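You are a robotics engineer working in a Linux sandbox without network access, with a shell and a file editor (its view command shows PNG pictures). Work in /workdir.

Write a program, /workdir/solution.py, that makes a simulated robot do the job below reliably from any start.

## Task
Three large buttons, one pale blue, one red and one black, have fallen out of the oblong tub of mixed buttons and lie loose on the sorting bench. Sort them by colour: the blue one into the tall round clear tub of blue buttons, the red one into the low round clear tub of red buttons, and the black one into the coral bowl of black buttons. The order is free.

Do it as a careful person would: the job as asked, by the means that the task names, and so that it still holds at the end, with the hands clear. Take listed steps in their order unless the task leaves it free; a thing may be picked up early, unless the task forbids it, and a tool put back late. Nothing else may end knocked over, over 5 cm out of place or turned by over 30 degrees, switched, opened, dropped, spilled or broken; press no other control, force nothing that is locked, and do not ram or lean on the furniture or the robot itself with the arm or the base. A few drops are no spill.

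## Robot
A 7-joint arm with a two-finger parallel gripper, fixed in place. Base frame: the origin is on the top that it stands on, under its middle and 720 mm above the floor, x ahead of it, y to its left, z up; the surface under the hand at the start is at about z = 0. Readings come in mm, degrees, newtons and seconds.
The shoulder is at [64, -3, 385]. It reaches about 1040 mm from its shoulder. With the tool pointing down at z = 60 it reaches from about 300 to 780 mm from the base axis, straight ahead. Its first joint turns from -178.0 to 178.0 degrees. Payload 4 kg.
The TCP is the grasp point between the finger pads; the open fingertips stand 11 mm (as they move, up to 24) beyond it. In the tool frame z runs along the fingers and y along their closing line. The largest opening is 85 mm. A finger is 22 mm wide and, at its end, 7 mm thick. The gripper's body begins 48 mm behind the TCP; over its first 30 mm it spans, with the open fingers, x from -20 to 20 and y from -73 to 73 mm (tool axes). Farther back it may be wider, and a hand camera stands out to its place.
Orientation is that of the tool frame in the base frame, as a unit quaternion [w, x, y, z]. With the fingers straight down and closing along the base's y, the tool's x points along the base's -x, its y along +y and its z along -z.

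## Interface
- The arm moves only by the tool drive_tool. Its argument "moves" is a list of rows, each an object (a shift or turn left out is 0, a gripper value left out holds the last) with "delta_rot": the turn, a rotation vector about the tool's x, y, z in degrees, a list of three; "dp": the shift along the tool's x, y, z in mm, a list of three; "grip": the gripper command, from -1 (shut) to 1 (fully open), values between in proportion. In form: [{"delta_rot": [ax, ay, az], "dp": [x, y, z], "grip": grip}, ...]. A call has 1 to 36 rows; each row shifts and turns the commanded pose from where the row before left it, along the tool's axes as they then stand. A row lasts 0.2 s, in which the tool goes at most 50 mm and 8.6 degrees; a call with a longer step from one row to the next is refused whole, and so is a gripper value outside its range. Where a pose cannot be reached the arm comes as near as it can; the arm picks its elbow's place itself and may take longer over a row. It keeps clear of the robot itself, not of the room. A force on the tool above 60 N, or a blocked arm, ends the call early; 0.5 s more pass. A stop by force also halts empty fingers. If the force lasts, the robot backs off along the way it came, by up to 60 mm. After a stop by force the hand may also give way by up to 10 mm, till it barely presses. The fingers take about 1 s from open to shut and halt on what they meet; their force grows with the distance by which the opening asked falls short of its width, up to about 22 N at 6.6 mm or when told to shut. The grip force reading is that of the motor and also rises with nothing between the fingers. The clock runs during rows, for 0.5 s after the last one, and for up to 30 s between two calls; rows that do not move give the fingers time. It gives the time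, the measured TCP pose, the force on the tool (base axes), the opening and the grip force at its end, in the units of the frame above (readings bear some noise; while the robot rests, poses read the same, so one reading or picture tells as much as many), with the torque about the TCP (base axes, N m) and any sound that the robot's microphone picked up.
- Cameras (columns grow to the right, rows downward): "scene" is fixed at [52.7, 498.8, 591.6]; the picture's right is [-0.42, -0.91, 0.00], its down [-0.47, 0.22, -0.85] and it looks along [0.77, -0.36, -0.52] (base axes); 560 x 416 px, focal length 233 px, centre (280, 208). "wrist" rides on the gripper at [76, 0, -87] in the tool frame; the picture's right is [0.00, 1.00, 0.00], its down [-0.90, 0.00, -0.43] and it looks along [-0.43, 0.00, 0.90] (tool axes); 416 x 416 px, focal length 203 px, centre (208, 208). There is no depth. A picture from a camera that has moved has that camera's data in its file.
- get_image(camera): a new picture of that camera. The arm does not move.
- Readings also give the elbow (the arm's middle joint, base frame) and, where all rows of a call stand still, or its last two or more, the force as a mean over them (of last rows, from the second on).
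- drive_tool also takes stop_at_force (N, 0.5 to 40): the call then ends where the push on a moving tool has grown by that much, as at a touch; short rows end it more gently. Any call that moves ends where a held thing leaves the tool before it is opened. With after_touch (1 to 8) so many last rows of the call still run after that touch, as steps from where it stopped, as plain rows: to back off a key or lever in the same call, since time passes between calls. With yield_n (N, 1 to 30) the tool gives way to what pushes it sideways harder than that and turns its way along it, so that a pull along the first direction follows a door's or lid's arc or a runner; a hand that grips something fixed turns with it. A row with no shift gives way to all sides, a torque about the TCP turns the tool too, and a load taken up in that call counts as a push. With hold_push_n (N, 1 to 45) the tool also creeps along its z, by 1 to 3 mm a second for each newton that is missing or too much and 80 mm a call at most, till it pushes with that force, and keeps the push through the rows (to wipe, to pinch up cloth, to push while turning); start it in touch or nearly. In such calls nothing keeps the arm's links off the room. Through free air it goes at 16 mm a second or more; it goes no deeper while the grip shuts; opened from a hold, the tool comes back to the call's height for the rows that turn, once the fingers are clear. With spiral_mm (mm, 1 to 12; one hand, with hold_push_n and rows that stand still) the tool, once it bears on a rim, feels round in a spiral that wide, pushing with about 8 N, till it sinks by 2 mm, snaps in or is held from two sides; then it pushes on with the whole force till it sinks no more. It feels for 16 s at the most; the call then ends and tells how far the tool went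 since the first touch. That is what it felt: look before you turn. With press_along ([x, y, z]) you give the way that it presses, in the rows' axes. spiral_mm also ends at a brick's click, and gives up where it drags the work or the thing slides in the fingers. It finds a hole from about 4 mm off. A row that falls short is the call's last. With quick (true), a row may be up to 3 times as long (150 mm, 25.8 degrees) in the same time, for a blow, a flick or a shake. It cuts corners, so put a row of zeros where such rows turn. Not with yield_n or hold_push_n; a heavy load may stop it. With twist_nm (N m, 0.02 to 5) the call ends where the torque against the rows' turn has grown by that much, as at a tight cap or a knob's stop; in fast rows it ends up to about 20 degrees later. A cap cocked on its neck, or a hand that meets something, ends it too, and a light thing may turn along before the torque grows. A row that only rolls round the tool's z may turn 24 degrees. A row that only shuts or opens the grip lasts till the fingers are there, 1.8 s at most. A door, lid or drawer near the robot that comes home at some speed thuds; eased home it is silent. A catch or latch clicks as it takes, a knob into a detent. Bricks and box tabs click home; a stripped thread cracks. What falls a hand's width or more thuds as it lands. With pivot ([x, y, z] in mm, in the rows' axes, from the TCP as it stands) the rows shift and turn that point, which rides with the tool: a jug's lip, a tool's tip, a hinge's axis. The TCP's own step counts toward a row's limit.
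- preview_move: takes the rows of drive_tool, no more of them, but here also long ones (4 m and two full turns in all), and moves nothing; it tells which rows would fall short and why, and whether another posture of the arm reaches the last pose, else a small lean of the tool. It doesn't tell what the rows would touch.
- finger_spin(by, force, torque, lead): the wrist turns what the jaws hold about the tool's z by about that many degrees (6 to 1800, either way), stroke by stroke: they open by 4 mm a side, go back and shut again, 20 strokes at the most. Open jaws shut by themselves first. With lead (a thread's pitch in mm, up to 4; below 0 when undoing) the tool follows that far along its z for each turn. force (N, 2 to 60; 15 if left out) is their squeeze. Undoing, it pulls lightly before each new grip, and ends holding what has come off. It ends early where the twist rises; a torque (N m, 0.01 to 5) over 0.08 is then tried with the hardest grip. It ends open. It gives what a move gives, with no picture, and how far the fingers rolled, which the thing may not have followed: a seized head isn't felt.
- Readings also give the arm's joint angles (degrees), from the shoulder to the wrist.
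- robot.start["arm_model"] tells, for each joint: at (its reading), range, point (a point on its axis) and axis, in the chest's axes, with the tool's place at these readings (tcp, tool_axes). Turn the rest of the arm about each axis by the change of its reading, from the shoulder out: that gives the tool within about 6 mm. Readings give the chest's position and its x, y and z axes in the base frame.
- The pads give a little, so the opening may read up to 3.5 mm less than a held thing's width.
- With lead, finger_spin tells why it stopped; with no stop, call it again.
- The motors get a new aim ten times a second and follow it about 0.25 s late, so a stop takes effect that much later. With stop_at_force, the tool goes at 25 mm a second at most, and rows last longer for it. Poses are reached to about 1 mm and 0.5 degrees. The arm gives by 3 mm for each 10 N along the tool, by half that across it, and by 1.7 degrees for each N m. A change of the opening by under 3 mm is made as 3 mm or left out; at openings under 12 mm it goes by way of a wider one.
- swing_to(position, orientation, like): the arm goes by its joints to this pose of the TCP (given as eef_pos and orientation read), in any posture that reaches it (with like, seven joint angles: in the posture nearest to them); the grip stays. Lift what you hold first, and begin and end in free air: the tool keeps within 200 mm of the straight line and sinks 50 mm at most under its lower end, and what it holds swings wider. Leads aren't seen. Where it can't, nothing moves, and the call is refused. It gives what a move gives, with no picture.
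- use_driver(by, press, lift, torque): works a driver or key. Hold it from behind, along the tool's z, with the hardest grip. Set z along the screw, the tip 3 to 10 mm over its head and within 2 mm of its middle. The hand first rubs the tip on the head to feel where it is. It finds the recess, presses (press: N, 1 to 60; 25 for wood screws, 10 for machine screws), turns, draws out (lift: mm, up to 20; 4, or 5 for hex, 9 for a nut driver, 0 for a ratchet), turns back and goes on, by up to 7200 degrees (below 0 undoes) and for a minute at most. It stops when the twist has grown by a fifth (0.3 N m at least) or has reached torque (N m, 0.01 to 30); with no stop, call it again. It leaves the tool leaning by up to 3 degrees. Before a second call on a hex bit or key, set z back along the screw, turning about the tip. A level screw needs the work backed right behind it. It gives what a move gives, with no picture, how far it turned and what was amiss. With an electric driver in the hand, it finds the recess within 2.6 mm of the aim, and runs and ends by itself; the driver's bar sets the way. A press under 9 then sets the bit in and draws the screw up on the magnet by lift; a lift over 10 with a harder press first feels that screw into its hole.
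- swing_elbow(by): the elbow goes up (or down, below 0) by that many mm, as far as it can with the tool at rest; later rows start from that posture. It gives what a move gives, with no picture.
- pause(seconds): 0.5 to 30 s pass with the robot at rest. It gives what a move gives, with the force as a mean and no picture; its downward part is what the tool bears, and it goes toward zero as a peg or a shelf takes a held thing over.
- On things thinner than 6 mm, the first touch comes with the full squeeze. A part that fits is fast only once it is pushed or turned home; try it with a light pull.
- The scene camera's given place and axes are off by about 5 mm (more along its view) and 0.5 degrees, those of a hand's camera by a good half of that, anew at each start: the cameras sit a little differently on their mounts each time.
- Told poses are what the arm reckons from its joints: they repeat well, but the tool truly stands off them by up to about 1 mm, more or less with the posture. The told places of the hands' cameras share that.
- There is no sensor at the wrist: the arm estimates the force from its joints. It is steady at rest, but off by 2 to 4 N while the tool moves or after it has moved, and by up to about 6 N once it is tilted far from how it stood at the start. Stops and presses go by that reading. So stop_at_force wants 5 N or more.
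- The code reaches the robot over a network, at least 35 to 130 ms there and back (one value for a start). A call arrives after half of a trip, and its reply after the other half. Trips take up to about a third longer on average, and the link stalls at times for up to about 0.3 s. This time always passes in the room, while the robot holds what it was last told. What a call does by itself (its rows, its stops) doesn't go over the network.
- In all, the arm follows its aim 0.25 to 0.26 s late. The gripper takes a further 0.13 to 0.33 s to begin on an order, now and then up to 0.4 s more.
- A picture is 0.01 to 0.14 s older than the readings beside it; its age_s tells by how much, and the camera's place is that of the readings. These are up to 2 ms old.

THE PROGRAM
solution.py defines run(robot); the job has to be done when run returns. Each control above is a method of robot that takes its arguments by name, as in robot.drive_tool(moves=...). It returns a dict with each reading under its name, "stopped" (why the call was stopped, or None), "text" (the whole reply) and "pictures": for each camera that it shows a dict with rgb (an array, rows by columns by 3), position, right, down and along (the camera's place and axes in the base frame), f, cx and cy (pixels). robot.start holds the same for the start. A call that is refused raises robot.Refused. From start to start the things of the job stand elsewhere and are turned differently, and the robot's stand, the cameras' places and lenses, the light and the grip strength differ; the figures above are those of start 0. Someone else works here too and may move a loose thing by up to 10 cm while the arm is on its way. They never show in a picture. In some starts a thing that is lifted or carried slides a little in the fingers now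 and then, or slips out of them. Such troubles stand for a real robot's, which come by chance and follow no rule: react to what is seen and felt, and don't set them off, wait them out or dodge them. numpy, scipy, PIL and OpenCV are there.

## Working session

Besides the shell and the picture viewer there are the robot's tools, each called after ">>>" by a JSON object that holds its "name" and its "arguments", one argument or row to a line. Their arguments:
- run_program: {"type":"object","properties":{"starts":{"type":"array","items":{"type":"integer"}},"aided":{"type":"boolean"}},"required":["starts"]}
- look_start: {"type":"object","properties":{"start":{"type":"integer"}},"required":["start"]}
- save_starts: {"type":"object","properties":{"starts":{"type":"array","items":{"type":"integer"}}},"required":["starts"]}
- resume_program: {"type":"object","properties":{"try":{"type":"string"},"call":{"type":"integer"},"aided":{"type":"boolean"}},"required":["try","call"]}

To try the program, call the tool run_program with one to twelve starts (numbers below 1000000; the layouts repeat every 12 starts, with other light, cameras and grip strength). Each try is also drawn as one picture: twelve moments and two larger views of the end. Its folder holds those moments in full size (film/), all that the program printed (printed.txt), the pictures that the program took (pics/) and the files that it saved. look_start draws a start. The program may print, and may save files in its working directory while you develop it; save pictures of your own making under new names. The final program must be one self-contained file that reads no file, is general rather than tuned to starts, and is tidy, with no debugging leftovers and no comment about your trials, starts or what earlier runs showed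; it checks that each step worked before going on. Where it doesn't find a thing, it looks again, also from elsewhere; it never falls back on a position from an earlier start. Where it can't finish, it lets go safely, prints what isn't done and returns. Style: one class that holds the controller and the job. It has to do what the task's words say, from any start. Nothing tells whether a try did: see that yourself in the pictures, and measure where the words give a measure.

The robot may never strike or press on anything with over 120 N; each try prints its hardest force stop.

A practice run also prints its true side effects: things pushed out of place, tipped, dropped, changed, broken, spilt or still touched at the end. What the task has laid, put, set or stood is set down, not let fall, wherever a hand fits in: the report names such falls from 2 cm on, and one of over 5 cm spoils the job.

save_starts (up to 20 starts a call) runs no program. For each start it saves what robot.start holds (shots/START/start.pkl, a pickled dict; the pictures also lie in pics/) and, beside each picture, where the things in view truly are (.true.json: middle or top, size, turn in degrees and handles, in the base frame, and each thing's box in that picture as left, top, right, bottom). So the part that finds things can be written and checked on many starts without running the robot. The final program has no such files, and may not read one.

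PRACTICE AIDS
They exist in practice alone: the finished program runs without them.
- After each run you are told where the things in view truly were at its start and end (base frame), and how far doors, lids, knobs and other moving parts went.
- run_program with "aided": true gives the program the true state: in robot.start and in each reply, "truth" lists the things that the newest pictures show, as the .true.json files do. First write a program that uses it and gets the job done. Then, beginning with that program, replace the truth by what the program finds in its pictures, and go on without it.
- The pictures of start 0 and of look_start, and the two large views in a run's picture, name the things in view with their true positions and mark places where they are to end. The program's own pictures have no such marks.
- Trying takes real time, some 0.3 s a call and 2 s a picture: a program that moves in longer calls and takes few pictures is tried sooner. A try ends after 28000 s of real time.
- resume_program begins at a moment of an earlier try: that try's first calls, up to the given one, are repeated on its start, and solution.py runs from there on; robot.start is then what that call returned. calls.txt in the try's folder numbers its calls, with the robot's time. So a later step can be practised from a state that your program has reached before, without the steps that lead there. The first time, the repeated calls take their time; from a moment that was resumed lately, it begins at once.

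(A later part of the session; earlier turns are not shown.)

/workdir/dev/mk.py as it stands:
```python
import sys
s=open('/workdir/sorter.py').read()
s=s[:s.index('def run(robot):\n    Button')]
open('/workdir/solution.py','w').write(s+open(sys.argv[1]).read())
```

```bash
cd /workdir && sed -n 420,720p solution.py
```

```text
    def find_heaps(self, picture, step=3.0):
        """For each tub, where its buttons seem to lie: (likelihood, place, angle)."""
        xy, colours, seen = self.top_view(picture, self.level + 25, step)
        blue, red, light = np.moveaxis(colours, -1, 0)

        def share(mask, inner, outer):
            n = int(outer / step)
            r = np.hypot(*np.mgrid[-n:n + 1, -n:n + 1]) * step
            ring = ((r >= inner) & (r <= outer)).astype(np.float32)
            covered, known = (cv2.filter2D(m.astype(np.float32), -1, ring / ring.sum(),
                                           borderType=cv2.BORDER_CONSTANT) for m in (mask & seen, seen))
            return covered / np.maximum(known, 0.75)

        crimson = (red > 0.4) & (blue > 0.03)
        coral = (red > 0.4) & (blue > -0.18) & (blue < 0.02)
        pale_blue = (blue - red > 0.16) & (blue < 0.35) & (light > 4.55)
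        dark = (light < 4.2) & (blue < 0.35) & (red < 0.3)
        scores = {"blue": np.minimum(1.4 * share(pale_blue, 0, 33), 1) - 4 * share(pale_blue, 48, 62),
                  "red": share(crimson, 0, 42) - share(crimson | coral, 62, 72),
                  "black": np.minimum(share(dark, 0, 32), 1.3 * share(coral, 58, 80))}
        heaps = {}
        for key, score in scores.items():
            score = cv2.GaussianBlur(score.astype(np.float32), (0, 0), 2)
            peaks = (score == ndimage.maximum_filter(score, 25)) & (score > 0.45)
            heaps[key] = [(likelihood, place, 0.0) for likelihood, place in zip(score[peaks], xy[peaks])]

        # The mixed heap is a wide, darkish patch that is speckled with red all over.
        darkish = (light < np.percentile(light[seen], 90) - 0.55) & (blue < 0.4) & ~coral
        reds = share(crimson, 0, 36)
        patch = ndimage.binary_fill_holes((share(darkish, 0, 12) > 0.55) & seen & (reds > 0.03) & (reds < 0.55))
        labels, count = ndimage.label(ndimage.binary_opening(patch, np.ones((3, 3)), iterations=7))
        heaps["mixed"] = []
        for label in range(1, count + 1):
            points = xy[labels == label].astype(np.float32)
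            centre, sides, angle = cv2.minAreaRect(points)
            likelihood = np.exp(-((max(sides) - 220) / 90) ** 2 - ((min(sides) - 160) / 70) ** 2)
            if likelihood > 0.25:
                heaps["mixed"].append((likelihood, np.array(centre), angle + 90 * (sides[0] < sides[1])))
        return heaps

    def fit_rim(self, picture, key, xy, angle, slack=36):
        """Lays a tub's rim, near xy, where most edges of the picture run along it."""
        tub = SimpleNamespace(**TUBS[key], picture=picture, quality=0.0)
        tub.z = self.level + tub.height + BUTTON_THICKNESS
        half = int(np.hypot(*tub.core) + tub.radius) + slack + 10
        colours, seen = self.sample(picture, self.grid(xy, half, 1.0), tub.z)
        gx, gy = np.gradient(cv2.GaussianBlur(colours, (0, 0), 1.0), axis=(0, 1))
        strength = (np.sqrt((gx ** 2 + gy ** 2).sum(-1)) + 0.004) ** 2
        xx, yy, cross = ((g * seen[..., None]).sum(-1) / strength for g in (gx * gx, gy * gy, gx * gy))
        unseen = np.float32(0.2) * ~seen
        oblong = any(tub.core)
        astray = 0.08 * (self.grid((0, 0), slack, 1.0) ** 2).sum(-1) / slack ** 2
        for turn in angle + (np.arange(-10, 10.1, 2) if oblong else np.zeros(1)):
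            for grown in range(-4, 5, 2 if oblong else 1):
                votes = 0.0
                points, normals = self.outline(tub.core, tub.radius + grown, turn)
                for (i, j), (c, s) in zip(np.round(points + half).astype(int), normals.tolist()):
                    cut = np.s_[i - slack:i + slack + 1, j - slack:j + slack + 1]
                    votes = votes + (c * c * xx[cut] + s * s * yy[cut] + 2 * c * s * cross[cut]) ** 2 + unseen[cut]
                votes = cv2.GaussianBlur(votes / len(points), (0, 0), 0.8) - astray
                if votes.max() > tub.quality:
                    tub.quality, tub.angle = float(votes.max()), turn
                    tub.xy = xy + np.unravel_index(votes.argmax(), votes.shape) - slack
        return tub

    def outline(self, core, radius, angle, count=90):
        """Points round a rounded rectangle, and the outward directions there."""
        points = self.spokes(count) * (np.array(core) + radius) * 1.2
        nearest = np.clip(points, -np.array(core), core)
        normals = (points - nearest) / np.linalg.norm(points - nearest, axis=1, keepdims=True)
        c, s = self.unit(angle)
        turn = np.array([[c, s], [-s, c]])
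        return (nearest + radius * normals) @ turn, normals @ turn

    def find_tub(self, picture, key, heaps):
        """The likeliest tub of a kind in a picture: a heap of its buttons with a rim round it."""
        best = None
        for likelihood, xy, angle in sorted(heaps[key], key=lambda heap: -heap[0])[:3]:
            heap = SimpleNamespace(picture=picture, xy=xy, z=self.level + 25)
            tub = self.fit_rim(picture, key, self.on_ray(heap, self.level + TUBS[key]["fill"] + 4), angle)
            tub.quality = (tub.quality - 0.27) * likelihood
            if tub.quality > (best.quality if best else 0.0):
                best = tub
        return best

    def note_tubs(self, picture):
        """Keeps for each tub the clearest and closest view, or its new place if it has been moved."""
        heaps = self.find_heaps(picture)
        for key in TUBS:
            tub, known = self.find_tub(picture, key, heaps), self.tubs.get(key)
            if tub is None:
                continue
            tub.trust = tub.quality / np.linalg.norm(np.append(tub.xy, tub.z) - picture["position"])
            if known is None or not known.trust:
                better = True
            elif np.linalg.norm(tub.xy - known.xy) < 35:
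                better = tub.trust > known.trust
            else:       # a faint likeness elsewhere counts only if the old place is in view
                rim, _ = self.outline(known.core, known.radius, known.angle)
                _, seen = self.sample(picture, known.xy + rim[None], known.z)
                better = tub.quality > known.quality or (tub.quality > 0.08 and seen.mean() > 0.7)
            if better:
                self.tubs[key] = tub

    def study(self):
        """Takes a picture and notes the tubs and the loose discs in it."""
        picture = self.look()
        self.note_tubs(picture)
        self.sightings += self.find_discs(picture)

    # ------------------------------------------------------------------ planning

    def hand_points(self):
        """Points on the hand's outside, in tool axes."""
        heights = np.arange(0, HAND[-1, 0], 9.0)
        halves = np.stack([np.interp(heights, HAND[:, 0], HAND[:, k]) for k in (1, 2)], -1)
        ring = [(x, y) for x in (-1, 0, 1) for y in np.linspace(-1, 1, 5) if x or abs(y) == 1]
        return np.array([(x * hx, y * hy, TIP - h) for h, (hx, hy) in zip(heights, halves)
                         for x, y in ring] + CAMERA_CORNERS)

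    def plan_views(self, point, failed):
        """A place to hover and two rolls, far apart, from which no tub hides a point."""
        rolls = np.arange(-150.0, 151.0, 15.0)
        apart = np.abs((rolls[:, None] - rolls + 180) % 360 - 180)
        pair_cost = np.where(apart < 30, np.inf, (180 - apart) / 6 + np.abs(rolls[:, None] + rolls) / 300)
        home = self.tub_around(point - [0, 0, BUTTON_THICKNESS])
        plans = []
        for shift in (np.zeros(2), *(45 * self.spokes(8))):
            xy = point[:2] + shift
            tcp, heading, tilt = self.pose_over(xy, HOVER_HEIGHT, 0.0, self.level + HOVER_HEIGHT - point[2])
            rays = tcp - point + [self.rotation(heading + roll, tilt).apply(self.camera_place) for roll in rolls]
            cost = sum((25.0 * (np.abs(rolls - roll) < 25) for roll in failed), np.zeros(len(rolls)))
            for key, tub in self.tubs.items():
                at_rim = point[:2] + rays[:, :2] / rays[:, 2:] * max(tub.z - point[2], 0)
                cost += np.clip(22 - self.beyond_rim(tub, at_rim) * (-1 if key == home else 1), 0, None)
            cost = cost[:, None] + cost + pair_cost + np.linalg.norm(shift) / 5
            plans.append((cost.min(), xy, rolls[list(np.unravel_index(cost.argmin(), cost.shape))]))
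        return min(plans, key=lambda plan: plan[0])[1:]

    def plan_grasp(self, button, failed):
        """The pose that sets the fingertips on level ground either side of a button, clear of tubs.

        The hand may roll, lean about its closing line, and take the button off the pads' middle.
        Only the fingertips may brush a tub, at its foot, where it slides and does not tip.
        """
        azimuth = self.azimuth(button.xy)
        hand = self.hand_points()
        give = 8.0 * (hand[:, 2] > TIP - 12)
        pads = np.array([(x, side * y) for x in np.linspace(-PAD - 2, PAD + 2, 14)
                         for y in (13, 16, 19, 22, 25) for side in (-1, 1)])
        underside = np.append(button.xy, button.z - BUTTON_THICKNESS)
        home = self.tub_around(underside)
        near = [(tub, -1 if key == home else 1) for key, tub in self.tubs.items()
                if self.beyond_rim(tub, button.xy) < 180]
        offsets = np.arange(-10.5, 10.6, 0.5)
        best_cost, best = np.inf, None
        for roll in np.arange(-155.0, 156.0, 5.0):
            ahead = self.unit(azimuth + roll)
            across = np.array([-ahead[1], ahead[0]])
            spots = (pads[:, 0] - offsets[:, None])[..., None] * ahead + pads[:, 1:] * across
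            rough = 0.0
            for view in button.views:
                colours, _ = self.sample(view.picture, view.xy + spots, view.z)
                rough += (np.linalg.norm((colours - view.ground) / CONTRAST, axis=-1) > 2.0).mean(1)
            habit = sum(60 * max(ahead @ self.unit(heading), -ahead @ self.unit(heading)) ** 8 for heading in failed)
            for lean in range(-36, 37, 6):
                tool = self.rotation(azimuth + roll, lean * ahead)
                x_axis, _, finger_axis = tool.as_matrix().T
                sine = np.sin(np.radians(lean))
                gap = PAD * abs(sine) + offsets * sine      # under the pads' ends, at the button
                aside = offsets + BUTTON_THICKNESS * np.tan(np.radians(lean))   # off their middle, at its top
                tcps = underside - offsets[:, None] * x_axis - TIP * finger_axis
                tcps[:, 2] += gap
                usable = (gap < 1.3) & (np.abs(aside) <= 8.5) & self.in_easy_reach(tcps, finger_axis)
                if not usable.any():
                    continue
                points = tcps[usable, None] + tool.apply(hand)
                room = np.full(len(offsets), 12.0)
                for tub, side in near:
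                    beyond, over = self.beyond_wall(tub, points)
                    room[usable] = np.minimum(room[usable], (np.maximum(side * beyond, over) + give).min(1))
                cost = (120 * np.sqrt(rough) + 0.5 * (12 - room) ** 2 + 8 * gap ** 2 + 0.08 * aside ** 2
                        + 20 * (aside / 9) ** 8 + abs(lean) + habit + abs(roll - self.roll) / 100)
                cost[~usable | (room < -4)] = np.inf
                if cost.min() < best_cost:
                    best_cost, best = cost.min(), (tcps[cost.argmin()], azimuth + roll, lean * ahead)
        return best

    def map_clutter(self, step=5.0):
        """Over the bench: the share of the ground nearby that is not bare mat, bare board or a tub."""
        xy, z = self.grid(self.shoulder, WORK_RANGE[1], step), self.level + BUTTON_THICKNESS
        bare = known = 0
        for picture in self.first_pictures:
            colours, seen = self.sample(picture, xy, z)
            blue, red, light = np.moveaxis(colours, -1, 0)
            board = ((np.hypot(blue, red) < 0.06) & (light > np.percentile(light[seen], 90) - 0.6)
                     & (np.abs(light - ndimage.median_filter(light, 7)) < 0.08))
            mat = (blue > 0.35) & (red < 0.1)
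            sights = SimpleNamespace(picture=picture, xy=xy, z=z)
            for tub in self.tubs.values():
                for height in ((z + tub.z) / 2, tub.z):
                    seen &= self.beyond_rim(tub, self.on_ray(sights, height)) > 8
            bare, known = bare + (seen & (board | mat)), known + seen
        clutter = 1 - bare / np.maximum(known, 1)
        for tub in self.tubs.values():
            clutter[self.beyond_rim(tub, xy) < 10] = 0.0
        return xy[::2, ::2], ndimage.gaussian_filter(clutter, 18 / step)[::2, ::2]

    def plan_route(self, colour):
        """A short way to a button's tub, off the other tubs and over ground that is bare and in reach.

        Returns its points and the clutter at each.
        """
        xy, clutter = self.map_clutter()
        reach = self.outreach(xy)
        beyond = {key: self.beyond_rim(tub, xy) for key, tub in self.tubs.items()}
        nearest = np.min(list(beyond.values()), 0)
        others = np.min([far for key, far in beyond.items() if key != colour], 0, initial=500.0)
        risk = (np.interp(nearest, (15, 65, 100, 160), (12, 1, 1, 5)) + np.interp(others, (0, 25, 60), (60, 15, 0))
                + np.interp(reach, (110, 170, 240, 700, 800, 820), (25, 6, 0, 0, 8, 1000))
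                + clutter * (30 if colour == "black" else 10)       # most clutter is dark
                + 1000 * (xy[..., 0] < self.shoulder[0] + 125))
        index = np.arange(risk.size).reshape(risk.shape)
        risk, points = risk.ravel(), xy.reshape(-1, 2)
        a = np.tile(index[2:-2, 2:-2].ravel(), 8)
        b = np.concatenate([np.roll(index, hop, (0, 1))[2:-2, 2:-2].ravel() for hop in
                            ((1, 0), (0, 1), (1, 1), (1, -1), (2, 1), (2, -1), (1, 2), (1, -2))])
        costs = (risk[a] + risk[b]) * np.linalg.norm(points[a] - points[b], axis=1)
        start, goal = (np.linalg.norm(points - end, axis=1).argmin()
                       for end in (self.fingertips[:2], self.tubs[colour].xy))
        _, toward = dijkstra(sparse.csr_matrix((costs, (a, b)), (risk.size,) * 2), directed=False,
                             indices=goal, return_predecessors=True)
        path = [start]
        while toward[path[-1]] >= 0:
            path.append(toward[path[-1]])
        route = ndimage.gaussian_filter1d(points[path], 1.0, axis=0, mode="nearest")
        route[0] = self.fingertips[:2]
        along = np.cumsum(np.linalg.norm(np.diff(route, axis=0, prepend=route[:1]), axis=1))
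        marks = np.linspace(0, along[-1], int(along[-1] / 24) + 2)
        x, y, clutter = (np.interp(marks, along, values) for values in (*route.T, clutter.ravel()[path]))
        return np.column_stack([x, y]), clutter

    def free_height(self, xy, roll, clutter):
        """How low the hand may pass over xy, clear of the tubs and of what else may stand there."""
        tcp, heading, tilt = self.pose_over(xy, LOW_HEIGHT, roll, aim=TIP)
        points = tcp + self.rotation(heading, tilt).apply(self.hand_points())
        lift = np.interp(clutter, (0.25, 0.55), (0, 45))
        for tub in self.tubs.values():
            close = self.beyond_rim(tub, points[:, :2]) < 16
            lift = np.max(tub.z + 14 - points[close, 2], initial=lift)
        return LOW_HEIGHT + lift

    # ------------------------------------------------------------------ finding things

    def pinpoint(self, xy, z, find):
        """Hovers over a thing and looks at it from two sides, opposite ones if it can, so that the
        camera's errors cancel. Follows it if it lies elsewhere; None if it is not there."""
        held = self.holding
        failed = []
        for _ in range(5):
            place, rolls = self.plan_views(np.append(xy, z), failed)
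            rolls = sorted(rolls, key=lambda roll: abs(roll - self.roll))
            drop = self.level + HOVER_HEIGHT - z
            if np.linalg.norm(self.pose_over(place, HOVER_HEIGHT, 0.0, drop)[0] - self.position) > 4:
                self.travel(place, HOVER_HEIGHT, rolls[0], drop)
            views = []
            for roll in rolls:
                self.roll_to(roll)
                if held and not self.holding:
                    return None
                view = find(self.look(), xy)
                if view is None:
                    failed.append(roll)
                    continue
                views.append(view)
                if np.linalg.norm(view.xy - xy) > 25:
                    break
            if not views and len(failed) > 2:
                return None
            if len(views) == 2 and np.linalg.norm(views[1].xy - xy) <= 25:
                point, miss = self.triangulate(*views)
                if miss < (6 if self.picks else 20):
                    return SimpleNamespace(xy=point[:2], z=point[2], views=views)
                failed += rolls
            xy = views[-1].xy if views else xy
        return None

    def places_round(self, near):
        """Places and rolls to look from: over a point, then from all sides in toward it."""
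        places = [(near, 60.0), (near, -120.0)]
        for heading in np.arange(0.0, 360.0, 72.0):
            xy = near + 110 * self.unit(heading)
            places.append((xy, np.clip((heading - self.azimuth(xy) + 180) % 360 - 180, -150, 150)))
        return [(self.polar(np.clip(self.outreach(xy), 190, 740), self.azimuth(xy)), roll) for xy, roll in places]

    def bench_places(self, near):
        """Places and rolls to look from, over the whole bench, the nearest to `near` first."""
        places = [self.polar(reach, azimuth) for reach in (330, 600) for azimuth in range(-60, 61, 24)]
        return [(place, 0.0) for place in sorted(places, key=lambda place: np.linalg.norm(place - near))]

    def likeliest(self, discs, colour, near, radius, least):
```

```bash
cd /workdir && sed -n 720,1013p solution.py
```

```text
    def likeliest(self, discs, colour, near, radius, least):
        """The best disc of a colour within a radius of a place, the nearer ones preferred."""
        discs = [d for d in discs if d.colour == colour and d.quality > least
                 and np.linalg.norm(d.xy - near) < radius
                 and all(np.linalg.norm(d.xy - place) > 18 for place in self.ruled_out)]
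        return max(discs, default=None, key=lambda d: d.quality * np.exp(-np.linalg.norm(d.xy - near) / 300))

    def inspect(self, colour, xy, least):
        """The button at or near xy, if a close look bears it out."""
        def find(picture, expected):
            discs = self.find_discs(picture)
            return (self.likeliest(discs, colour, expected, 25, least / 2)
                    or self.likeliest(discs, colour, expected, 160, CLEAR))

        button = self.pinpoint(xy, self.level + BUTTON_THICKNESS, find)
        if button is None:
            return None
        # One that has dropped may have landed on something.
        plausible = -8 < button.z - self.level < (36 if self.picked_up(colour) else 18)
        if not self.picks:      # until the first touch, the heights seen are only rough
            plausible = abs(button.z - self.level) < 35
            button.z = self.level + BUTTON_THICKNESS
            button.xy = np.mean([view.xy for view in button.views], 0)
        button.colour = colour
        button.quality = np.mean([view.quality * self.novelty(view, button.z) for view in button.views])
        if not plausible or button.quality <= DOUBTFUL:
            self.ruled_out.append(button.xy)
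        elif button.quality <= least:
            self.sightings.append(SimpleNamespace(**{**vars(button.views[0]), "quality": button.quality}))
        else:
            return button
        return None

    def follow_up(self, colour, near, radius, least):
        """Looks closely at the likeliest discs seen so far. The first that proves a button, or None."""
        for _ in range(4):
            disc = self.likeliest([d for d in self.sightings if not self.put_away(d)], colour, near, radius, least)
            if disc is None:
                break
            self.sightings = [d for d in self.sightings if np.linalg.norm(d.xy - disc.xy) > 20]
            button = self.inspect(colour, disc.xy, least)
            if button:
                return button
        return None

    def find_button(self, colour, near, everywhere):
        """Looks round a place and then, if asked, over the whole bench; clear discs come first."""
        stages = [(self.places_round(near), 500, CLEAR)]
        if self.picked_up(colour):
            stages = [(self.places_round(near), 250, CLEAR), ([], 200, DOUBTFUL)]
        if everywhere:
            stages += [(self.bench_places(near), np.inf, CLEAR), ([], np.inf, DOUBTFUL)]
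        for places, radius, least in stages:
            for place, roll in [(None, None)] + places:
                if place is not None:
                    self.travel(place, SEARCH_HEIGHT, roll)
                    self.open_to(FULL_OPENING)
                    self.study()
                button = self.follow_up(colour, near, radius, least)
                if button:
                    return button
        return None

    def overview(self):
        """Pictures from high up that cover the bench between them. The hand ends over its middle."""
        side = np.copysign(1.0, self.position[1])
        self.withdraw()
        self.open_to(FULL_OPENING)
        self.overlook(38.0 * side)
        pictures = [self.look()]
        for azimuth in (35.0 * side, -35.0 * side):
            self.travel(self.polar(330.0, azimuth), SURVEY_HEIGHT - 40, 0.0)
            pictures.append(self.look())
        for azimuth in (-38.0 * side, 0.0):
            self.overlook(azimuth)
            pictures.append(self.look())
        return pictures

    def find_strays(self):
        """Looks over the bench afresh for buttons that lie outside their tubs."""
        self.sightings = [disc for picture in self.overview() for disc in self.find_discs(picture)]
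        found = [self.follow_up(colour, self.tubs[colour].xy, np.inf, CLEAR)
                 for colour in COLOURS if colour in self.tubs]
        return [button for button in found if button]

    def tub_near(self, picture, colour, expected):
        """A button's tub, if a picture shows it near a place."""
        heaps = [heap for heap in self.find_heaps(picture)[colour] if np.linalg.norm(heap[1] - expected) < 150]
        return self.find_tub(picture, colour, {colour: heaps})

    def locate_tub(self, colour):
        """Finds the exact middle of a button's tub, looking round for it if it has gone."""
        held, near = self.holding, self.tubs[colour].xy
        for place, roll in [(None, None)] + self.places_round(near) + self.bench_places(near):
            if held and not self.holding:
                break
            if place is not None:
                self.tubs[colour].trust = 0.0
                self.travel(place, SEARCH_HEIGHT, roll)
                self.note_tubs(self.look())
            tub = self.tubs[colour]
            fix = tub.trust and self.pinpoint(tub.xy, tub.z, lambda picture, xy: self.tub_near(picture, colour, xy))
            if fix:
                tub.xy, tub.trust = fix.xy, np.inf
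                return True
        return False

    def tub_unmoved(self, colour):
        """Whether one look shows a tub where it was located."""
        tub = self.tubs[colour]
        seen = self.tub_near(self.look(), colour, tub.xy)
        return tub.trust == np.inf and seen is not None and np.linalg.norm(seen.xy - tub.xy) < 10

    # ------------------------------------------------------------------ the job

    def pick(self, button, failed):
        """Feels for the ground beside a button and grips it by its edge.

        The heading of a grip that misses is added to `failed`, so that the next one differs.
        """
        for view in button.views:
            self.note_tubs(view.picture)
        grasp = self.plan_grasp(button, failed)
        if grasp is None:
            print(f"there is no room for the hand at the {button.colour} button")
            return False
        tcp, heading, tilt = grasp
        failed.append(heading)
        over = tcp + [0, 0, 8 if self.picks else 18]
        self.open_to(PICK_OPENING)
        self.move(self.backed_out((over, heading, tilt), self.level + HOVER_HEIGHT))
        # A heap is no firm ground, so there the fingers stop at the height that was seen.
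        on_heap = self.tub_around(np.append(button.xy, button.z)) is not None
        if not self.feel_down((over, heading, tilt), step=5.0, force=9):
            touched = self.feel_down((tcp - [0, 0, 1 if on_heap else 20], heading, tilt), step=1.8, force=6)
            ground = button.z - BUTTON_THICKNESS + self.position[2] - tcp[2]
            if touched or on_heap:
                self.open_to(0)
        if not self.holding:
            print(f"the grip missed the {button.colour} button")
            self.open_to(PICK_OPENING)
            self.withdraw()
            return False
        if not self.picks:
            self.calibrate(button.views, np.append(button.xy, ground + BUTTON_THICKNESS))
        print(f"gripped the {button.colour} button at {button.xy.round()}")
        self.picks.append(SimpleNamespace(colour=button.colour, xy=button.xy, ground=ground, pose=grasp))
        return True

    def carry(self, colour):
        """Lifts the held button and takes it over its tub, low where it can, so that it can't fall far."""
        self.withdraw(self.free_height(self.fingertips[:2], self.roll, 0.0))
        if not self.holding:
            return
        route, clutter = self.plan_route(colour)
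        plans = []
        for end in np.unique(np.clip(self.roll + np.arange(-120, 121, 60), -135, 135)):
            rolls = np.linspace(self.roll, end, len(route))
            heights = [self.free_height(*station) for station in zip(route, rolls, clutter)]
            heights[0] = max(heights[0], self.position[2] - self.level)
            heights = ndimage.maximum_filter1d(heights, 3)
            plans.append((heights.sum() + abs(end - self.roll) / 4, heights, rolls))
        _, heights, rolls = min(plans, key=lambda plan: plan[0])
        self.move(*(self.pose_over(*station, aim=TIP) for station in zip(route, heights, rolls)), step=30.0)

    def set_down(self, tub):
        """Lowers the held button to just over those in a tub and lets go; False if it did not get there."""
        height = BUTTON_THICKNESS + tub.fill + RELEASE_GAP + TIP
        tcp, heading, tilt = self.pose_over(tub.xy, height, self.roll, aim=TIP)
        over = tcp + [0, 0, 10]
        self.move(self.backed_out((over, heading, tilt), self.position[2]))
        free = self.holding and self.move((over, heading, tilt), step=5.0, stop_at_force=9)
        free = free and self.move((tcp, heading, tilt), step=2.0, stop_at_force=6)
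        if not self.holding or self.position[2] > over[2] + 2:
            return False
        if not free:
            self.move((self.position + [0, 0, RELEASE_GAP], heading, tilt), step=2.0)
        self.open_to(PICK_OPENING - 2)
        print(f"set it down in the {tub.name}")
        return True

    def deliver(self, colour):
        """Takes the held button to its tub. Returns whether it was set down there."""
        self.carry(colour)
        for attempt in range(3):
            located = self.holding and ((attempt == 0 and self.tub_unmoved(colour)) or self.locate_tub(colour))
            if not located:
                break
            if self.set_down(self.tubs[colour]):
                return True
        return False

    def put_back(self):
        """Lays the held button where it was picked up."""
        tcp, heading, tilt = self.picks[-1].pose
        self.travel(tcp[:2], HOVER_HEIGHT, heading - self.azimuth(tcp))
        self.move(self.backed_out((tcp, heading, tilt), self.level + HOVER_HEIGHT))
        self.move((tcp - [0, 0, 20], heading, tilt), step=3.5, stop_at_force=6)
        self.open_to(PICK_OPENING)
        self.withdraw()

    def sort(self, colour, near):
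        """Gets the button that lies near a place into its tub. Returns what is amiss, or None."""
        if colour not in self.tubs or not self.locate_tub(colour):
            return f"the {TUBS[colour]['name']} was not found"
        over_tub, misses, failed = False, 0, []
        for _ in range(20):
            button = self.find_button(colour, near, everywhere=not over_tub)
            if button is None and over_tub:
                print(f"it fell over the {TUBS[colour]['name']} and lies nowhere round it")
                return None
            if button is None:
                return "it was not found"
            near, over_tub = button.xy, False
            if not self.pick(button, failed):
                misses += 1
                if misses % (5 if button.quality > CLEAR else 2):
                    self.sightings.append(button.views[0])
                else:
                    self.ruled_out.append(button.xy)
                continue
            delivered = self.deliver(colour)
            if self.holding:
                self.put_back()
                return f"it could not be set down in the {TUBS[colour]['name']}"
            near = self.position[:2]
            self.sightings = [d for d in self.sightings if d.colour != colour]
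            self.ruled_out, misses, failed = [], 0, []
            if delivered and self.tub_stands_round(colour, near):
                return None
            print(f"lost it near {near.round()}; looking for it")
            over_tub = self.beyond_rim(self.tubs[colour], near) < 10
        return "it could not be picked up and kept hold of"

    def whereabouts(self):
        """Where loose buttons are to be expected: by the others, or by the tub they fell from."""
        places = [pick.xy for pick in self.picks[:1]]
        if "mixed" in self.tubs:
            places.append(self.tubs["mixed"].xy)
        return np.mean(places, 0) if places else self.polar(450.0, 0.0)

    def tub_stands_round(self, colour, released_at):
        """Looks from above whether the tub stands round the place where the button was let go."""
        self.withdraw()
        self.open_to(FULL_OPENING)
        self.overlook(self.azimuth(released_at))
        self.study()
        tub = self.tubs[colour]
        return self.beyond_rim(tub, released_at) < -tub.taper

    def survey(self):
        """Looks over the bench from above, and closer where a tub has not shown."""
        self.first_pictures = self.overview()
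        self.balance_white(self.first_pictures)
        for picture in self.first_pictures:
            self.note_tubs(picture)
        self.sightings = [disc for picture in self.first_pictures for disc in self.find_discs(picture)]
        for place, roll in self.bench_places(self.whereabouts()):
            if len(self.tubs) == len(TUBS):
                break
            self.travel(place, SEARCH_HEIGHT, roll)
            self.study()

    def check_over(self, amiss):
        """Sorts again what still lies loose, as a button may have sprung out of its tub unseen."""
        for retry in (True, True, False):
            strays = self.find_strays()
            for button in strays:
                amiss[button.colour] = f"it lies loose at {button.xy.round()}"
                if retry:
                    self.sightings.append(button.views[0])
                    amiss[button.colour] = self.sort(button.colour, button.xy)
            if not any(amiss[button.colour] is None for button in strays):
                return

    def run(self):
        """Sorts the three buttons, checks the result and tells what is done and what is not."""
        amiss = dict.fromkeys(COLOURS, "the job was broken off")
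        try:
            self.survey()
            for colour in COLOURS:
                amiss[colour] = self.sort(colour, self.whereabouts())
            self.check_over(amiss)
        except self.robot.Refused as refusal:
            print(f"the robot refused a move: {refusal}")
            if self.holding and self.picks:
                self.put_back()
        self.withdraw()
        for colour, reason in amiss.items():
            print(f"{colour} button: " + (f"NOT DONE, {reason}" if reason else f"in the {TUBS[colour]['name']}"))


def run(robot):
    ButtonSorter(robot).run()
```

>>> {"name": "run_program", "arguments": {
  "starts": [112,113,114,115,116,117]
}}

```text
start 112: the program ran to its end; ended at 199 s after 99 calls; force stops 0; side effects: none; picture: runs/037_start112/film.png
truly, at the start (base frame, mm): extra large blue button middle [498.0, 386.0, 2.0], turned 149.0 degrees; tall clear tub middle [607.0, 28.0, 53.0], turned -135.0 degrees; extra large red button middle [351.0, 190.0, 2.0], turned -146.0 degrees; low clear tub middle [510.0, -91.0, 30.0], turned -135.0 degrees; extra large black button middle [414.0, 232.0, 2.0], turned 130.0 degrees; coral bowl middle [391.0, -194.0, 43.0], turned -135.0 degrees
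truly, at the end (base frame, mm): extra large blue button middle [596.0, 26.0, 12.0], turned 108.0 degrees; tall clear tub middle [607.0, 28.0, 53.0], turned -135.0 degrees; extra large red button middle [511.0, -85.0, 14.0], turned -160.0 degrees; low clear tub middle [510.0, -91.0, 30.0], turned -135.0 degrees; coral bowl middle [391.0, -194.0, 43.0], turned -135.0 degrees; oblong clear tub middle [382.0, 30.0, 34.0], turned -137.0 degrees; yellow paper scrap middle [542.0, 126.0, 4.0], its own corners [[538.0, 135.0, 4.0], [535.0, 120.0, 4.0], [546.0, 117.0, 4.0], [550.0, 131.0, 4.0]], 100% lying open; lilac paper scrap middle [580.0, -141.0, 4.0], its own corners [[584.0, -132.0, 4.0], [570.0, -140.0, 4.0], [576.0, -150.0, 4.0], [590.0, -142.0, 4.0]], 100% lying open; small clear bag middle [554.0, -193.0, 7.0]; pale grey paper scrap middle [623.0, -174.0, 4.0], its own corners [[619.0, -165.0, 4.0], [615.0, -179.0, 4.0], [627.0, -182.0, 4.0], [631.0, -168.0, 4.0]], 100% lying open; peach lid middle [580.0, 238.0, 12.0], turned -135.0 degrees; brown roll tail middle [725.0, -214.0, 40.0], its own corners [[728.0, -248.0, 6.0], [701.0, -212.0, 50.0], [699.0, -202.0, 73.0], [719.0, -254.0, 29.0]], 20% lying open; black ink brochure middle [719.0, 152.0, 5.0], its own corners [[697.0, 296.0, 4.0], [573.0, 142.0, 4.0], [741.0, 8.0, 5.0], [865.0, 162.0, 5.0]], 100% lying open; lemon paper scrap middle [687.0, -182.0, 4.0], its own corners [[683.0, -173.0, 4.0], [677.0, -181.0, 4.0], [692.0, -192.0, 4.0], [698.0, -183.0, 4.0]], 100% lying open; spiral notebook cover middle [752.0, -131.0, 11.0], turned to -0.0 degrees (shut 0.0, open 178.0); yellow paper strip middle [705.0, 179.0, 7.0], its own corners [[726.0, 188.0, 6.0], [682.0, 174.0, 7.0], [683.0, 170.0, 7.0], [727.0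, 183.0, 5.0]], 100% lying open
truly, parts that move: spiral notebook cover turns from 0 (shut) to 178 (open) degrees: -0 at the start, -0 to -0 on the way, -0 at the end
gripped the blue button at [498. 387.]
set it down in the tall tub
gripped the red button at [351. 191.]
set it down in the low tub
gripped the black button at [413. 232.]
set it down in the coral bowl
blue button: in the tall tub
red button: in the low tub
black button: in the coral bowl

start 113: the program ran to its end; ended at 233 s after 115 calls; force stops 0; side effects: none; picture: runs/037_start113/film.png
truly, at the start (base frame, mm): extra large blue button middle [476.0, 424.0, 2.0], turned 91.0 degrees; tall clear tub middle [677.0, 28.0, 53.0], turned -135.0 degrees; extra large red button middle [370.0, 279.0, 2.0], turned -4.0 degrees; low clear tub middle [581.0, -90.0, 30.0], turned -135.0 degrees; extra large black button middle [515.0, 290.0, 2.0], turned -138.0 degrees; coral bowl middle [462.0, -194.0, 43.0], turned -135.0 degrees; yellow paper scrap middle [613.0, 126.0, 4.0], its own corners [[609.0, 135.0, 4.0], [605.0, 120.0, 4.0], [617.0, 117.0, 4.0], [621.0, 132.0, 4.0]], 100% lying open; oblong clear tub middle [453.0, 30.0, 34.0], turned -137.0 degrees; peach lid middle [650.0, 238.0, 12.0], turned -135.0 degrees; yellow paper scrap middle [629.0, 90.0, 4.0], its own corners [[633.0, 98.0, 4.0], [620.0, 92.0, 4.0], [625.0, 81.0, 4.0], [638.0, 88.0, 4.0]], 100% lying open
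truly, at the end (base frame, mm): extra large blue button middle [677.0, 27.0, 14.0], turned 46.0 degrees; tall clear tub middle [677.0, 28.0, 53.0], turned -135.0 degrees; extra large red button middle [583.0, -85.0, 14.0], turned -74.0 degrees; low clear tub middle [581.0, -90.0, 30.0], turned -135.0 degrees; extra large black button middle [458.0, -199.0, 31.0], turned 69.0 degrees; coral bowl middle [462.0, -194.0, 43.0], turned -135.0 degrees; oblong clear tub middle [453.0, 30.0, 34.0], turned -137.0 degrees; small blue button middle [656.0, 60.0, 9.0], turned -127.0 degrees; small blue button middle [685.0, 0.0, 9.0], turned -70.0 degrees; small blue button middle [698.0, 36.0, 12.0], turned -82.0 degrees; small blue button middle [695.0, 52.0, 12.0], turned -107.0 degrees; small blue button middle [698.0, -2.0, 9.0], turned -61.0 degrees; yellow paper scrap middle [613.0, 126.0, 4.0], its own corners [[609.0, 135.0, 4.0], [605.0, 120.0, 4.0], [617.0, 117.0, 4.0], [621.0, 132.0, 4.0]], 100% lying open; small blue button middle [712.0, 33.0, 12.0], turned -114.0 degrees; small blue button middle [710.0, 48.0, 12.0], turned -53.0 degrees; small blue button middle [705.0, 63.0, 12.0], turned -95.0 degrees
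truly, parts that move: spiral notebook cover turns from 0 (shut) to 178 (open) degrees: -0 at the start, -0 to -0 on the way, -0 at the end; small catalogue cover turns from 0 (shut) to 178 (open) degrees: -0 at the start, -0 to -0 on the way, -0 at the end; large catalogue cover turns from 0 (shut) to 178 (open) degrees: -0 at the start, -0 to -0 on the way, -0 at the end
gripped the blue button at [475. 425.]
set it down in the tall tub
gripped the red button at [369. 280.]
lost it near [369. 279.]; looking for it
gripped the red button at [373. 284.]
set it down in the low tub
gripped the black button at [514. 291.]
set it down in the coral bowl
blue button: in the tall tub
red button: in the low tub
black button: in the coral bowl

start 114: the program ran to its end; ended at 208 s after 99 calls; force stops 0; side effects: none; picture: runs/037_start114/film.png
truly, at the start (base frame, mm): extra large blue button middle [327.0, -333.0, -6.0], turned 101.0 degrees; tall clear tub middle [501.0, 59.0, 45.0], turned 0.0 degrees; extra large red button middle [541.0, -365.0, -6.0], turned 29.0 degrees; low clear tub middle [654.0, 74.0, 22.0], turned 0.0 degrees; extra large black button middle [445.0, -193.0, -2.0], turned -27.0 degrees; coral bowl middle [811.0, 64.0, 35.0], turned 0.0 degrees; yellow paper scrap middle [492.0, -19.0, -4.0], its own corners [[483.0, -22.0, -4.0], [497.0, -27.0, -4.0], [501.0, -16.0, -4.0], [487.0, -11.0, -4.0]], 100% lying open; yellow paper scrap middle [478.0, -56.0, -4.0], its own corners [[474.0, -64.0, -4.0], [487.0, -57.0, -4.0], [481.0, -47.0, -4.0], [468.0, -54.0, -4.0]], 100% lying open; peach lid middle [372.0, -108.0, 4.0], turned 0.0 degrees; yellow paper strip middle [325.0, 22.0, -1.0], its own corners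 [[304.0, 30.0, -2.0], [344.0, 9.0, -1.0], [347.0, 13.0, -1.0], [306.0, 35.0, -3.0]], 100% lying open; purple rubber band middle [319.0, -9.0, -2.0], its own corners [[321.0, -22.0, -1.0], [332.0, -9.0, -1.0], [321.0, 5.0, -1.0], [305.0, -13.0, -2.0]], 100% lying open; black ink brochure middle [334.0, 51.0, -3.0], its own corners [[248.0, -67.0, -4.0], [444.0, -45.0, -4.0], [420.0, 169.0, -3.0], [224.0, 147.0, -3.0]], 100% lying open; oblong clear tub middle [659.0, -101.0, 26.0], turned -2.0 degrees; cream paper strip middle [294.0, 15.0, -3.0], its own corners [[282.0, 2.0, -3.0], [309.0, 26.0, -2.0], [306.0, 29.0, -3.0], [279.0, 5.0, -3.0]], 100% lying open
truly, at the end (base frame, mm): extra large blue button middle [509.0, 53.0, 4.0], turned 159.0 degrees; tall clear tub middle [501.0, 59.0, 45.0], turned 0.0 degrees; extra large red button middle [650.0, 62.0, 5.0], turned 46.0 degrees; low clear tub middle [654.0, 74.0, 22.0], turned 0.0 degrees; extra large black button middle [824.0, 63.0, 22.0], turned 32.0 degrees; coral bowl middle [811.0, 64.0, 35.0], turned 0.0 degrees; yellow paper scrap middle [492.0, -19.0, -4.0], its own corners [[483.0, -22.0, -4.0], [497.0, -27.0, -4.0], [501.0, -16.0, -4.0], [487.0, -11.0, -4.0]], 100% lying open; oblong clear tub middle [659.0, -101.0, 26.0], turned -2.0 degrees; yellow paper scrap middle [478.0, -56.0, -4.0], its own corners [[474.0, -64.0, -4.0], [487.0, -57.0, -4.0], [481.0, -47.0, -4.0], [468.0, -54.0, -4.0]], 100% lying open; lilac paper scrap middle [640.0, 159.0, -4.0], its own corners [[631.0, 156.0, -4.0], [646.0, 152.0, -4.0], [649.0, 163.0, -4.0], [634.0, 167.0, -4.0]], 100% lying open; peach lid middle [372.0, -108.0, 4.0], turned 0.0 degrees; yellow paper strip middle [325.0, 22.0, -1.0], its own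 corners [[304.0, 30.0, -2.0], [344.0, 9.0, -1.0], [347.0, 13.0, -1.0], [306.0, 35.0, -3.0]], 100% lying open; black ink brochure middle [334.0, 51.0, -3.0], its own corners [[248.0, -67.0, -4.0], [444.0, -45.0, -4.0], [420.0, 169.0, -3.0], [224.0, 147.0, -3.0]], 100% lying open; small clear bag middle [695.0, 178.0, -1.0]; pale grey paper scrap middle [632.0, 213.0, -4.0], its own corners [[629.0, 205.0, -4.0], [641.0, 212.0, -4.0], [635.0, 222.0, -4.0], [623.0, 215.0, -4.0]], 100% lying open
truly, parts that move: spiral notebook cover turns from 0 (shut) to 178 (open) degrees: -0 at the start, -0 to -0 on the way, -0 at the end
gripped the blue button at [ 328. -333.]
set it down in the tall tub
gripped the red button at [ 542. -365.]
set it down in the low tub
gripped the black button at [ 446. -193.]
set it down in the coral bowl
blue button: in the tall tub
red button: in the low tub
black button: in the coral bowl

start 115: the program ran to its end; ended at 209 s after 104 calls; force stops 0; side effects: none; picture: runs/037_start115/film.png
truly, at the start (base frame, mm): tall clear tub middle [642.0, 64.0, 53.0], turned -135.0 degrees; extra large red button middle [327.0, 346.0, 2.0], turned -119.0 degrees; low clear tub middle [545.0, -55.0, 30.0], turned -135.0 degrees; extra large black button middle [466.0, 274.0, 2.0], turned 101.0 degrees; coral bowl middle [427.0, -159.0, 43.0], turned -135.0 degrees; cut-out letter middle [539.0, -264.0, 6.0], its own corners [[550.0, -245.0, 7.0], [521.0, -251.0, 4.0], [527.0, -282.0, 4.0], [557.0, -276.0, 7.0]], 100% lying open; letter backing sheet middle [474.0, -293.0, 5.0], its own corners [[529.0, -254.0, 5.0], [407.0, -282.0, 4.0], [419.0, -331.0, 4.0], [540.0, -303.0, 5.0]], 100% lying open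; small clear bag middle [589.0, -158.0, 7.0]; white sticker roll middle [659.0, -253.0, 17.0], turned -135.0 degrees; black roll tail middle [704.0, -239.0, 40.0], its own corners [[696.0, -219.0, 50.0], [729.0, -227.0, 6.0], [726.0, -217.0, 28.0], [686.0, -223.0, 73.0]], 19% lying open; torn-off sticker strip middle [652.0, -311.0, 18.0], its own corners [[646.0, -302.0, 4.0], [732.0, -279.0, 4.0], [732.0, -279.0, 31.0], [646.0, -302.0, 31.0]], 15% lying open; sticker backing scrap middle [603.0, -374.0, 5.0], its own corners [[604.0, -350.0, 4.0], [580.0, -382.0, 4.0], [602.0, -398.0, 4.0], [626.0, -366.0, 4.0]], 100% lying open; black sticker roll middle [709.0, -227.0, 17.0], turned -135.0 degrees; brown roll tail middle [760.0, -179.0, 40.0], its own corners [[763.0, -213.0, 6.0], [736.0, -177.0, 50.0], [734.0, -167.0, 73.0], [754.0, -218.0, 29.0]], 20% lying open; yellow note middle [272.0, -326.0, 6.0], its own corners [[256.0, -290.0, 5.0], [236.0, -342.0, 8.0], [288.0, -362.0, 9.0], [308.0, -309.0, 7.0]], 100% lying open
truly, at the end (base frame, mm): extra large blue button middle [642.0, 64.0, 14.0], turned 112.0 degrees; tall clear tub middle [642.0, 64.0, 53.0], turned -135.0 degrees; extra large red button middle [547.0, -50.0, 14.0], turned -129.0 degrees; low clear tub middle [545.0, -55.0, 30.0], turned -135.0 degrees; extra large black button middle [422.0, -159.0, 32.0], turned -82.0 degrees; coral bowl middle [427.0, -159.0, 43.0], turned -135.0 degrees; oblong clear tub middle [417.0, 65.0, 34.0], turned -137.0 degrees; small blue button middle [663.0, 33.0, 9.0], turned -61.0 degrees; small blue button middle [673.0, 43.0, 9.0], turned -134.0 degrees; lilac paper scrap middle [615.0, -105.0, 4.0], its own corners [[619.0, -96.0, 4.0], [605.0,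 -104.0, 4.0], [611.0, -115.0, 4.0], [625.0, -107.0, 4.0]], 100% lying open; small blue button middle [654.0, 102.0, 12.0], turned -54.0 degrees; small blue button middle [688.0, 79.0, 9.0], turned -79.0 degrees; small clear bag middle [589.0, -158.0, 7.0]; yellow paper scrap middle [578.0, 161.0, 4.0], its own corners [[574.0, 170.0, 4.0], [570.0, 156.0, 4.0], [581.0, 152.0, 4.0], [585.0, 167.0, 4.0]], 100% lying open; pale grey paper scrap middle [658.0, -138.0, 4.0], its own corners [[654.0, -130.0, 4.0], [651.0, -143.0, 4.0], [662.0, -146.0, 4.0], [666.0, -133.0, 4.0]], 100% lying open; brown roll tail middle [760.0, -179.0, 40.0], its own corners [[763.0, -213.0, 6.0], [736.0, -177.0, 50.0], [734.0, -167.0, 73.0], [754.0, -218.0, 29.0]], 20% lying open
truly, parts that move: spiral notebook cover turns from 0 (shut) to 178 (open) degrees: -0 at the start, -0 to -0 on the way, -0 at the end; small catalogue cover turns from 0 (shut) to 178 (open) degrees: -0 at the start, -0 to -0 on the way, -0 at the end
gripped the blue button at [546. 375.]
set it down in the tall tub
gripped the red button at [328. 346.]
set it down in the low tub
gripped the black button at [466. 274.]
set it down in the coral bowl
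blue button: in the tall tub
red button: in the low tub
black button: in the coral bowl

start 116: the program ran to its end; ended at 204 s after 103 calls; force stops 0; side effects: none; picture: runs/037_start116/film.png
truly, at the start (base frame, mm): extra large blue button middle [541.0, 429.0, 2.0], turned 15.0 degrees; tall clear tub middle [677.0, 28.0, 53.0], turned -135.0 degrees; extra large red button middle [390.0, 274.0, 2.0], turned 118.0 degrees; low clear tub middle [581.0, -90.0, 30.0], turned -135.0 degrees; extra large black button middle [494.0, 228.0, 2.0], turned -97.0 degrees; coral bowl middle [462.0, -194.0, 43.0], turned -135.0 degrees; peach lid middle [650.0, 238.0, 12.0], turned -135.0 degrees; oblong clear tub middle [453.0, 30.0, 34.0], turned -137.0 degrees
truly, at the end (base frame, mm): extra large blue button middle [671.0, 27.0, 12.0], turned -28.0 degrees; tall clear tub middle [677.0, 28.0, 53.0], turned -135.0 degrees; extra large red button middle [580.0, -85.0, 14.0], turned 42.0 degrees; low clear tub middle [581.0, -90.0, 30.0], turned -135.0 degrees; extra large black button middle [466.0, -192.0, 31.0], turned -36.0 degrees; coral bowl middle [462.0, -194.0, 43.0], turned -135.0 degrees; oblong clear tub middle [453.0, 30.0, 34.0], turned -137.0 degrees; small blue button middle [671.0, 5.0, 9.0], turned -124.0 degrees; small blue button middle [683.0, 40.0, 12.0], turned -117.0 degrees; small blue button middle [678.0, 56.0, 12.0], turned -100.0 degrees; yellow paper scrap middle [629.0, 90.0, 4.0], its own corners [[633.0, 98.0, 4.0], [620.0, 92.0, 4.0], [625.0, 81.0, 4.0], [638.0, 88.0, 4.0]], 100% lying open; small blue button middle [685.0, 0.0, 9.0], turned -70.0 degrees; small blue button middle [675.0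, 69.0, 12.0], turned -69.0 degrees; small blue button middle [691.0, 25.0, 9.0], turned -58.0 degrees; small blue button middle [694.0, 11.0, 9.0], turned -78.0 degrees; small blue button middle [695.0, 52.0, 12.0], turned -107.0 degrees
truly, parts that move: spiral notebook cover turns from 0 (shut) to 178 (open) degrees: -0 at the start, -0 to -0 on the way, -0 at the end; small catalogue cover turns from 0 (shut) to 178 (open) degrees: -0 at the start, -0 to -0 on the way, -0 at the end
gripped the blue button at [541. 429.]
set it down in the tall tub
gripped the red button at [390. 274.]
set it down in the low tub
gripped the black button at [493. 228.]
set it down in the coral bowl
blue button: in the tall tub
red button: in the low tub
black button: in the coral bowl

start 117: the program ran to its end; ended at 257 s after 131 calls; force stops 0; side effects: none; picture: runs/037_start117/film.png
truly, at the start (base frame, mm): extra large blue button middle [531.0, 431.0, 2.0], turned -151.0 degrees; tall clear tub middle [677.0, 99.0, 53.0], turned -135.0 degrees; extra large red button middle [356.0, 383.0, 2.0], turned -79.0 degrees; low clear tub middle [581.0, -20.0, 30.0], turned -135.0 degrees; extra large black button middle [502.0, 305.0, 2.0], turned -78.0 degrees; coral bowl middle [462.0, -123.0, 43.0], turned -135.0 degrees; oblong clear tub middle [453.0, 100.0, 34.0], turned -137.0 degrees; peach lid middle [650.0, 308.0, 12.0], turned -135.0 degrees
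truly, at the end (base frame, mm): extra large blue button middle [668.0, 97.0, 12.0], turned -72.0 degrees; tall clear tub middle [677.0, 99.0, 53.0], turned -135.0 degrees; extra large red button middle [577.0, -17.0, 13.0], turned -79.0 degrees; low clear tub middle [581.0, -20.0, 30.0], turned -135.0 degrees; extra large black button middle [461.0, -128.0, 31.0], turned -85.0 degrees; coral bowl middle [462.0, -123.0, 43.0], turned -135.0 degrees; oblong clear tub middle [453.0, 100.0, 34.0], turned -137.0 degrees; lilac paper scrap middle [650.0, -70.0, 4.0], its own corners [[654.0, -61.0, 4.0], [640.0, -69.0, 4.0], [646.0, -79.0, 4.0], [660.0, -71.0, 4.0]], 100% lying open; small clear bag middle [625.0, -122.0, 7.0]; small blue button middle [685.0, 71.0, 9.0], turned -70.0 degrees; small blue button middle [698.0, 68.0, 9.0], turned -61.0 degrees; small blue button middle [694.0, 82.0, 9.0], turned -78.0 degrees; small blue button middle [683.0, 111.0, 12.0], turned -117.0 degrees; small blue button middle [691.0, 95.0, 9.0], turned -58.0 degrees; small blue button middle [702.0, 93.0, 12.0], turned -130.0 degrees; small blue button middle [708.0, 79.0, 9.0], turned -134.0 degrees
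truly, parts that move: large catalogue cover turns from 0 (shut) to 178 (open) degrees: -0 at the start, -0 to -0 on the way, -0 at the end; small catalogue cover turns from 0 (shut) to 178 (open) degrees: -0 at the start, -0 to -0 on the way, -0 at the end; spiral notebook cover turns from 0 (shut) to 178 (open) degrees: -0 at the start, -0 to -0 on the way, -0 at the end
gripped the blue button at [531. 430.]
lost it near [604. 224.]; looking for it
gripped the blue button at [581. 247.]
set it down in the tall tub
gripped the red button at [355. 383.]
lost it near [ 487. -299.]; looking for it
gripped the red button at [ 455. -293.]
set it down in the low tub
gripped the black button at [501. 305.]
set it down in the coral bowl
blue button: in the tall tub
red button: in the low tub
black button: in the coral bowl
```

```bash
cd /workdir && tail -3 runs/037_start112/calls.txt && cat dev/x13.py && python3 dev/mk.py dev/x13.py && cmp sorter.py solution.py
```

```text
97 195.9 s get_image
98 198.5 s swing_to
99 198.6 s get_image
def run(robot):
    robot.start['pictures']=robot.get_image(camera='wrist')['pictures']; s=ButtonSorter(robot)
    seen={}
    for az in (-28,0,15):
        s.overlook(az)
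        for t in robot.get_image(camera='wrist')['truth']:
            if 'extra large' in t['name']: seen[t['name']]=t['centre']
        if len(seen)==3: break
    print(seen)
sorter.py solution.py differ: byte 53058, line 1013
```

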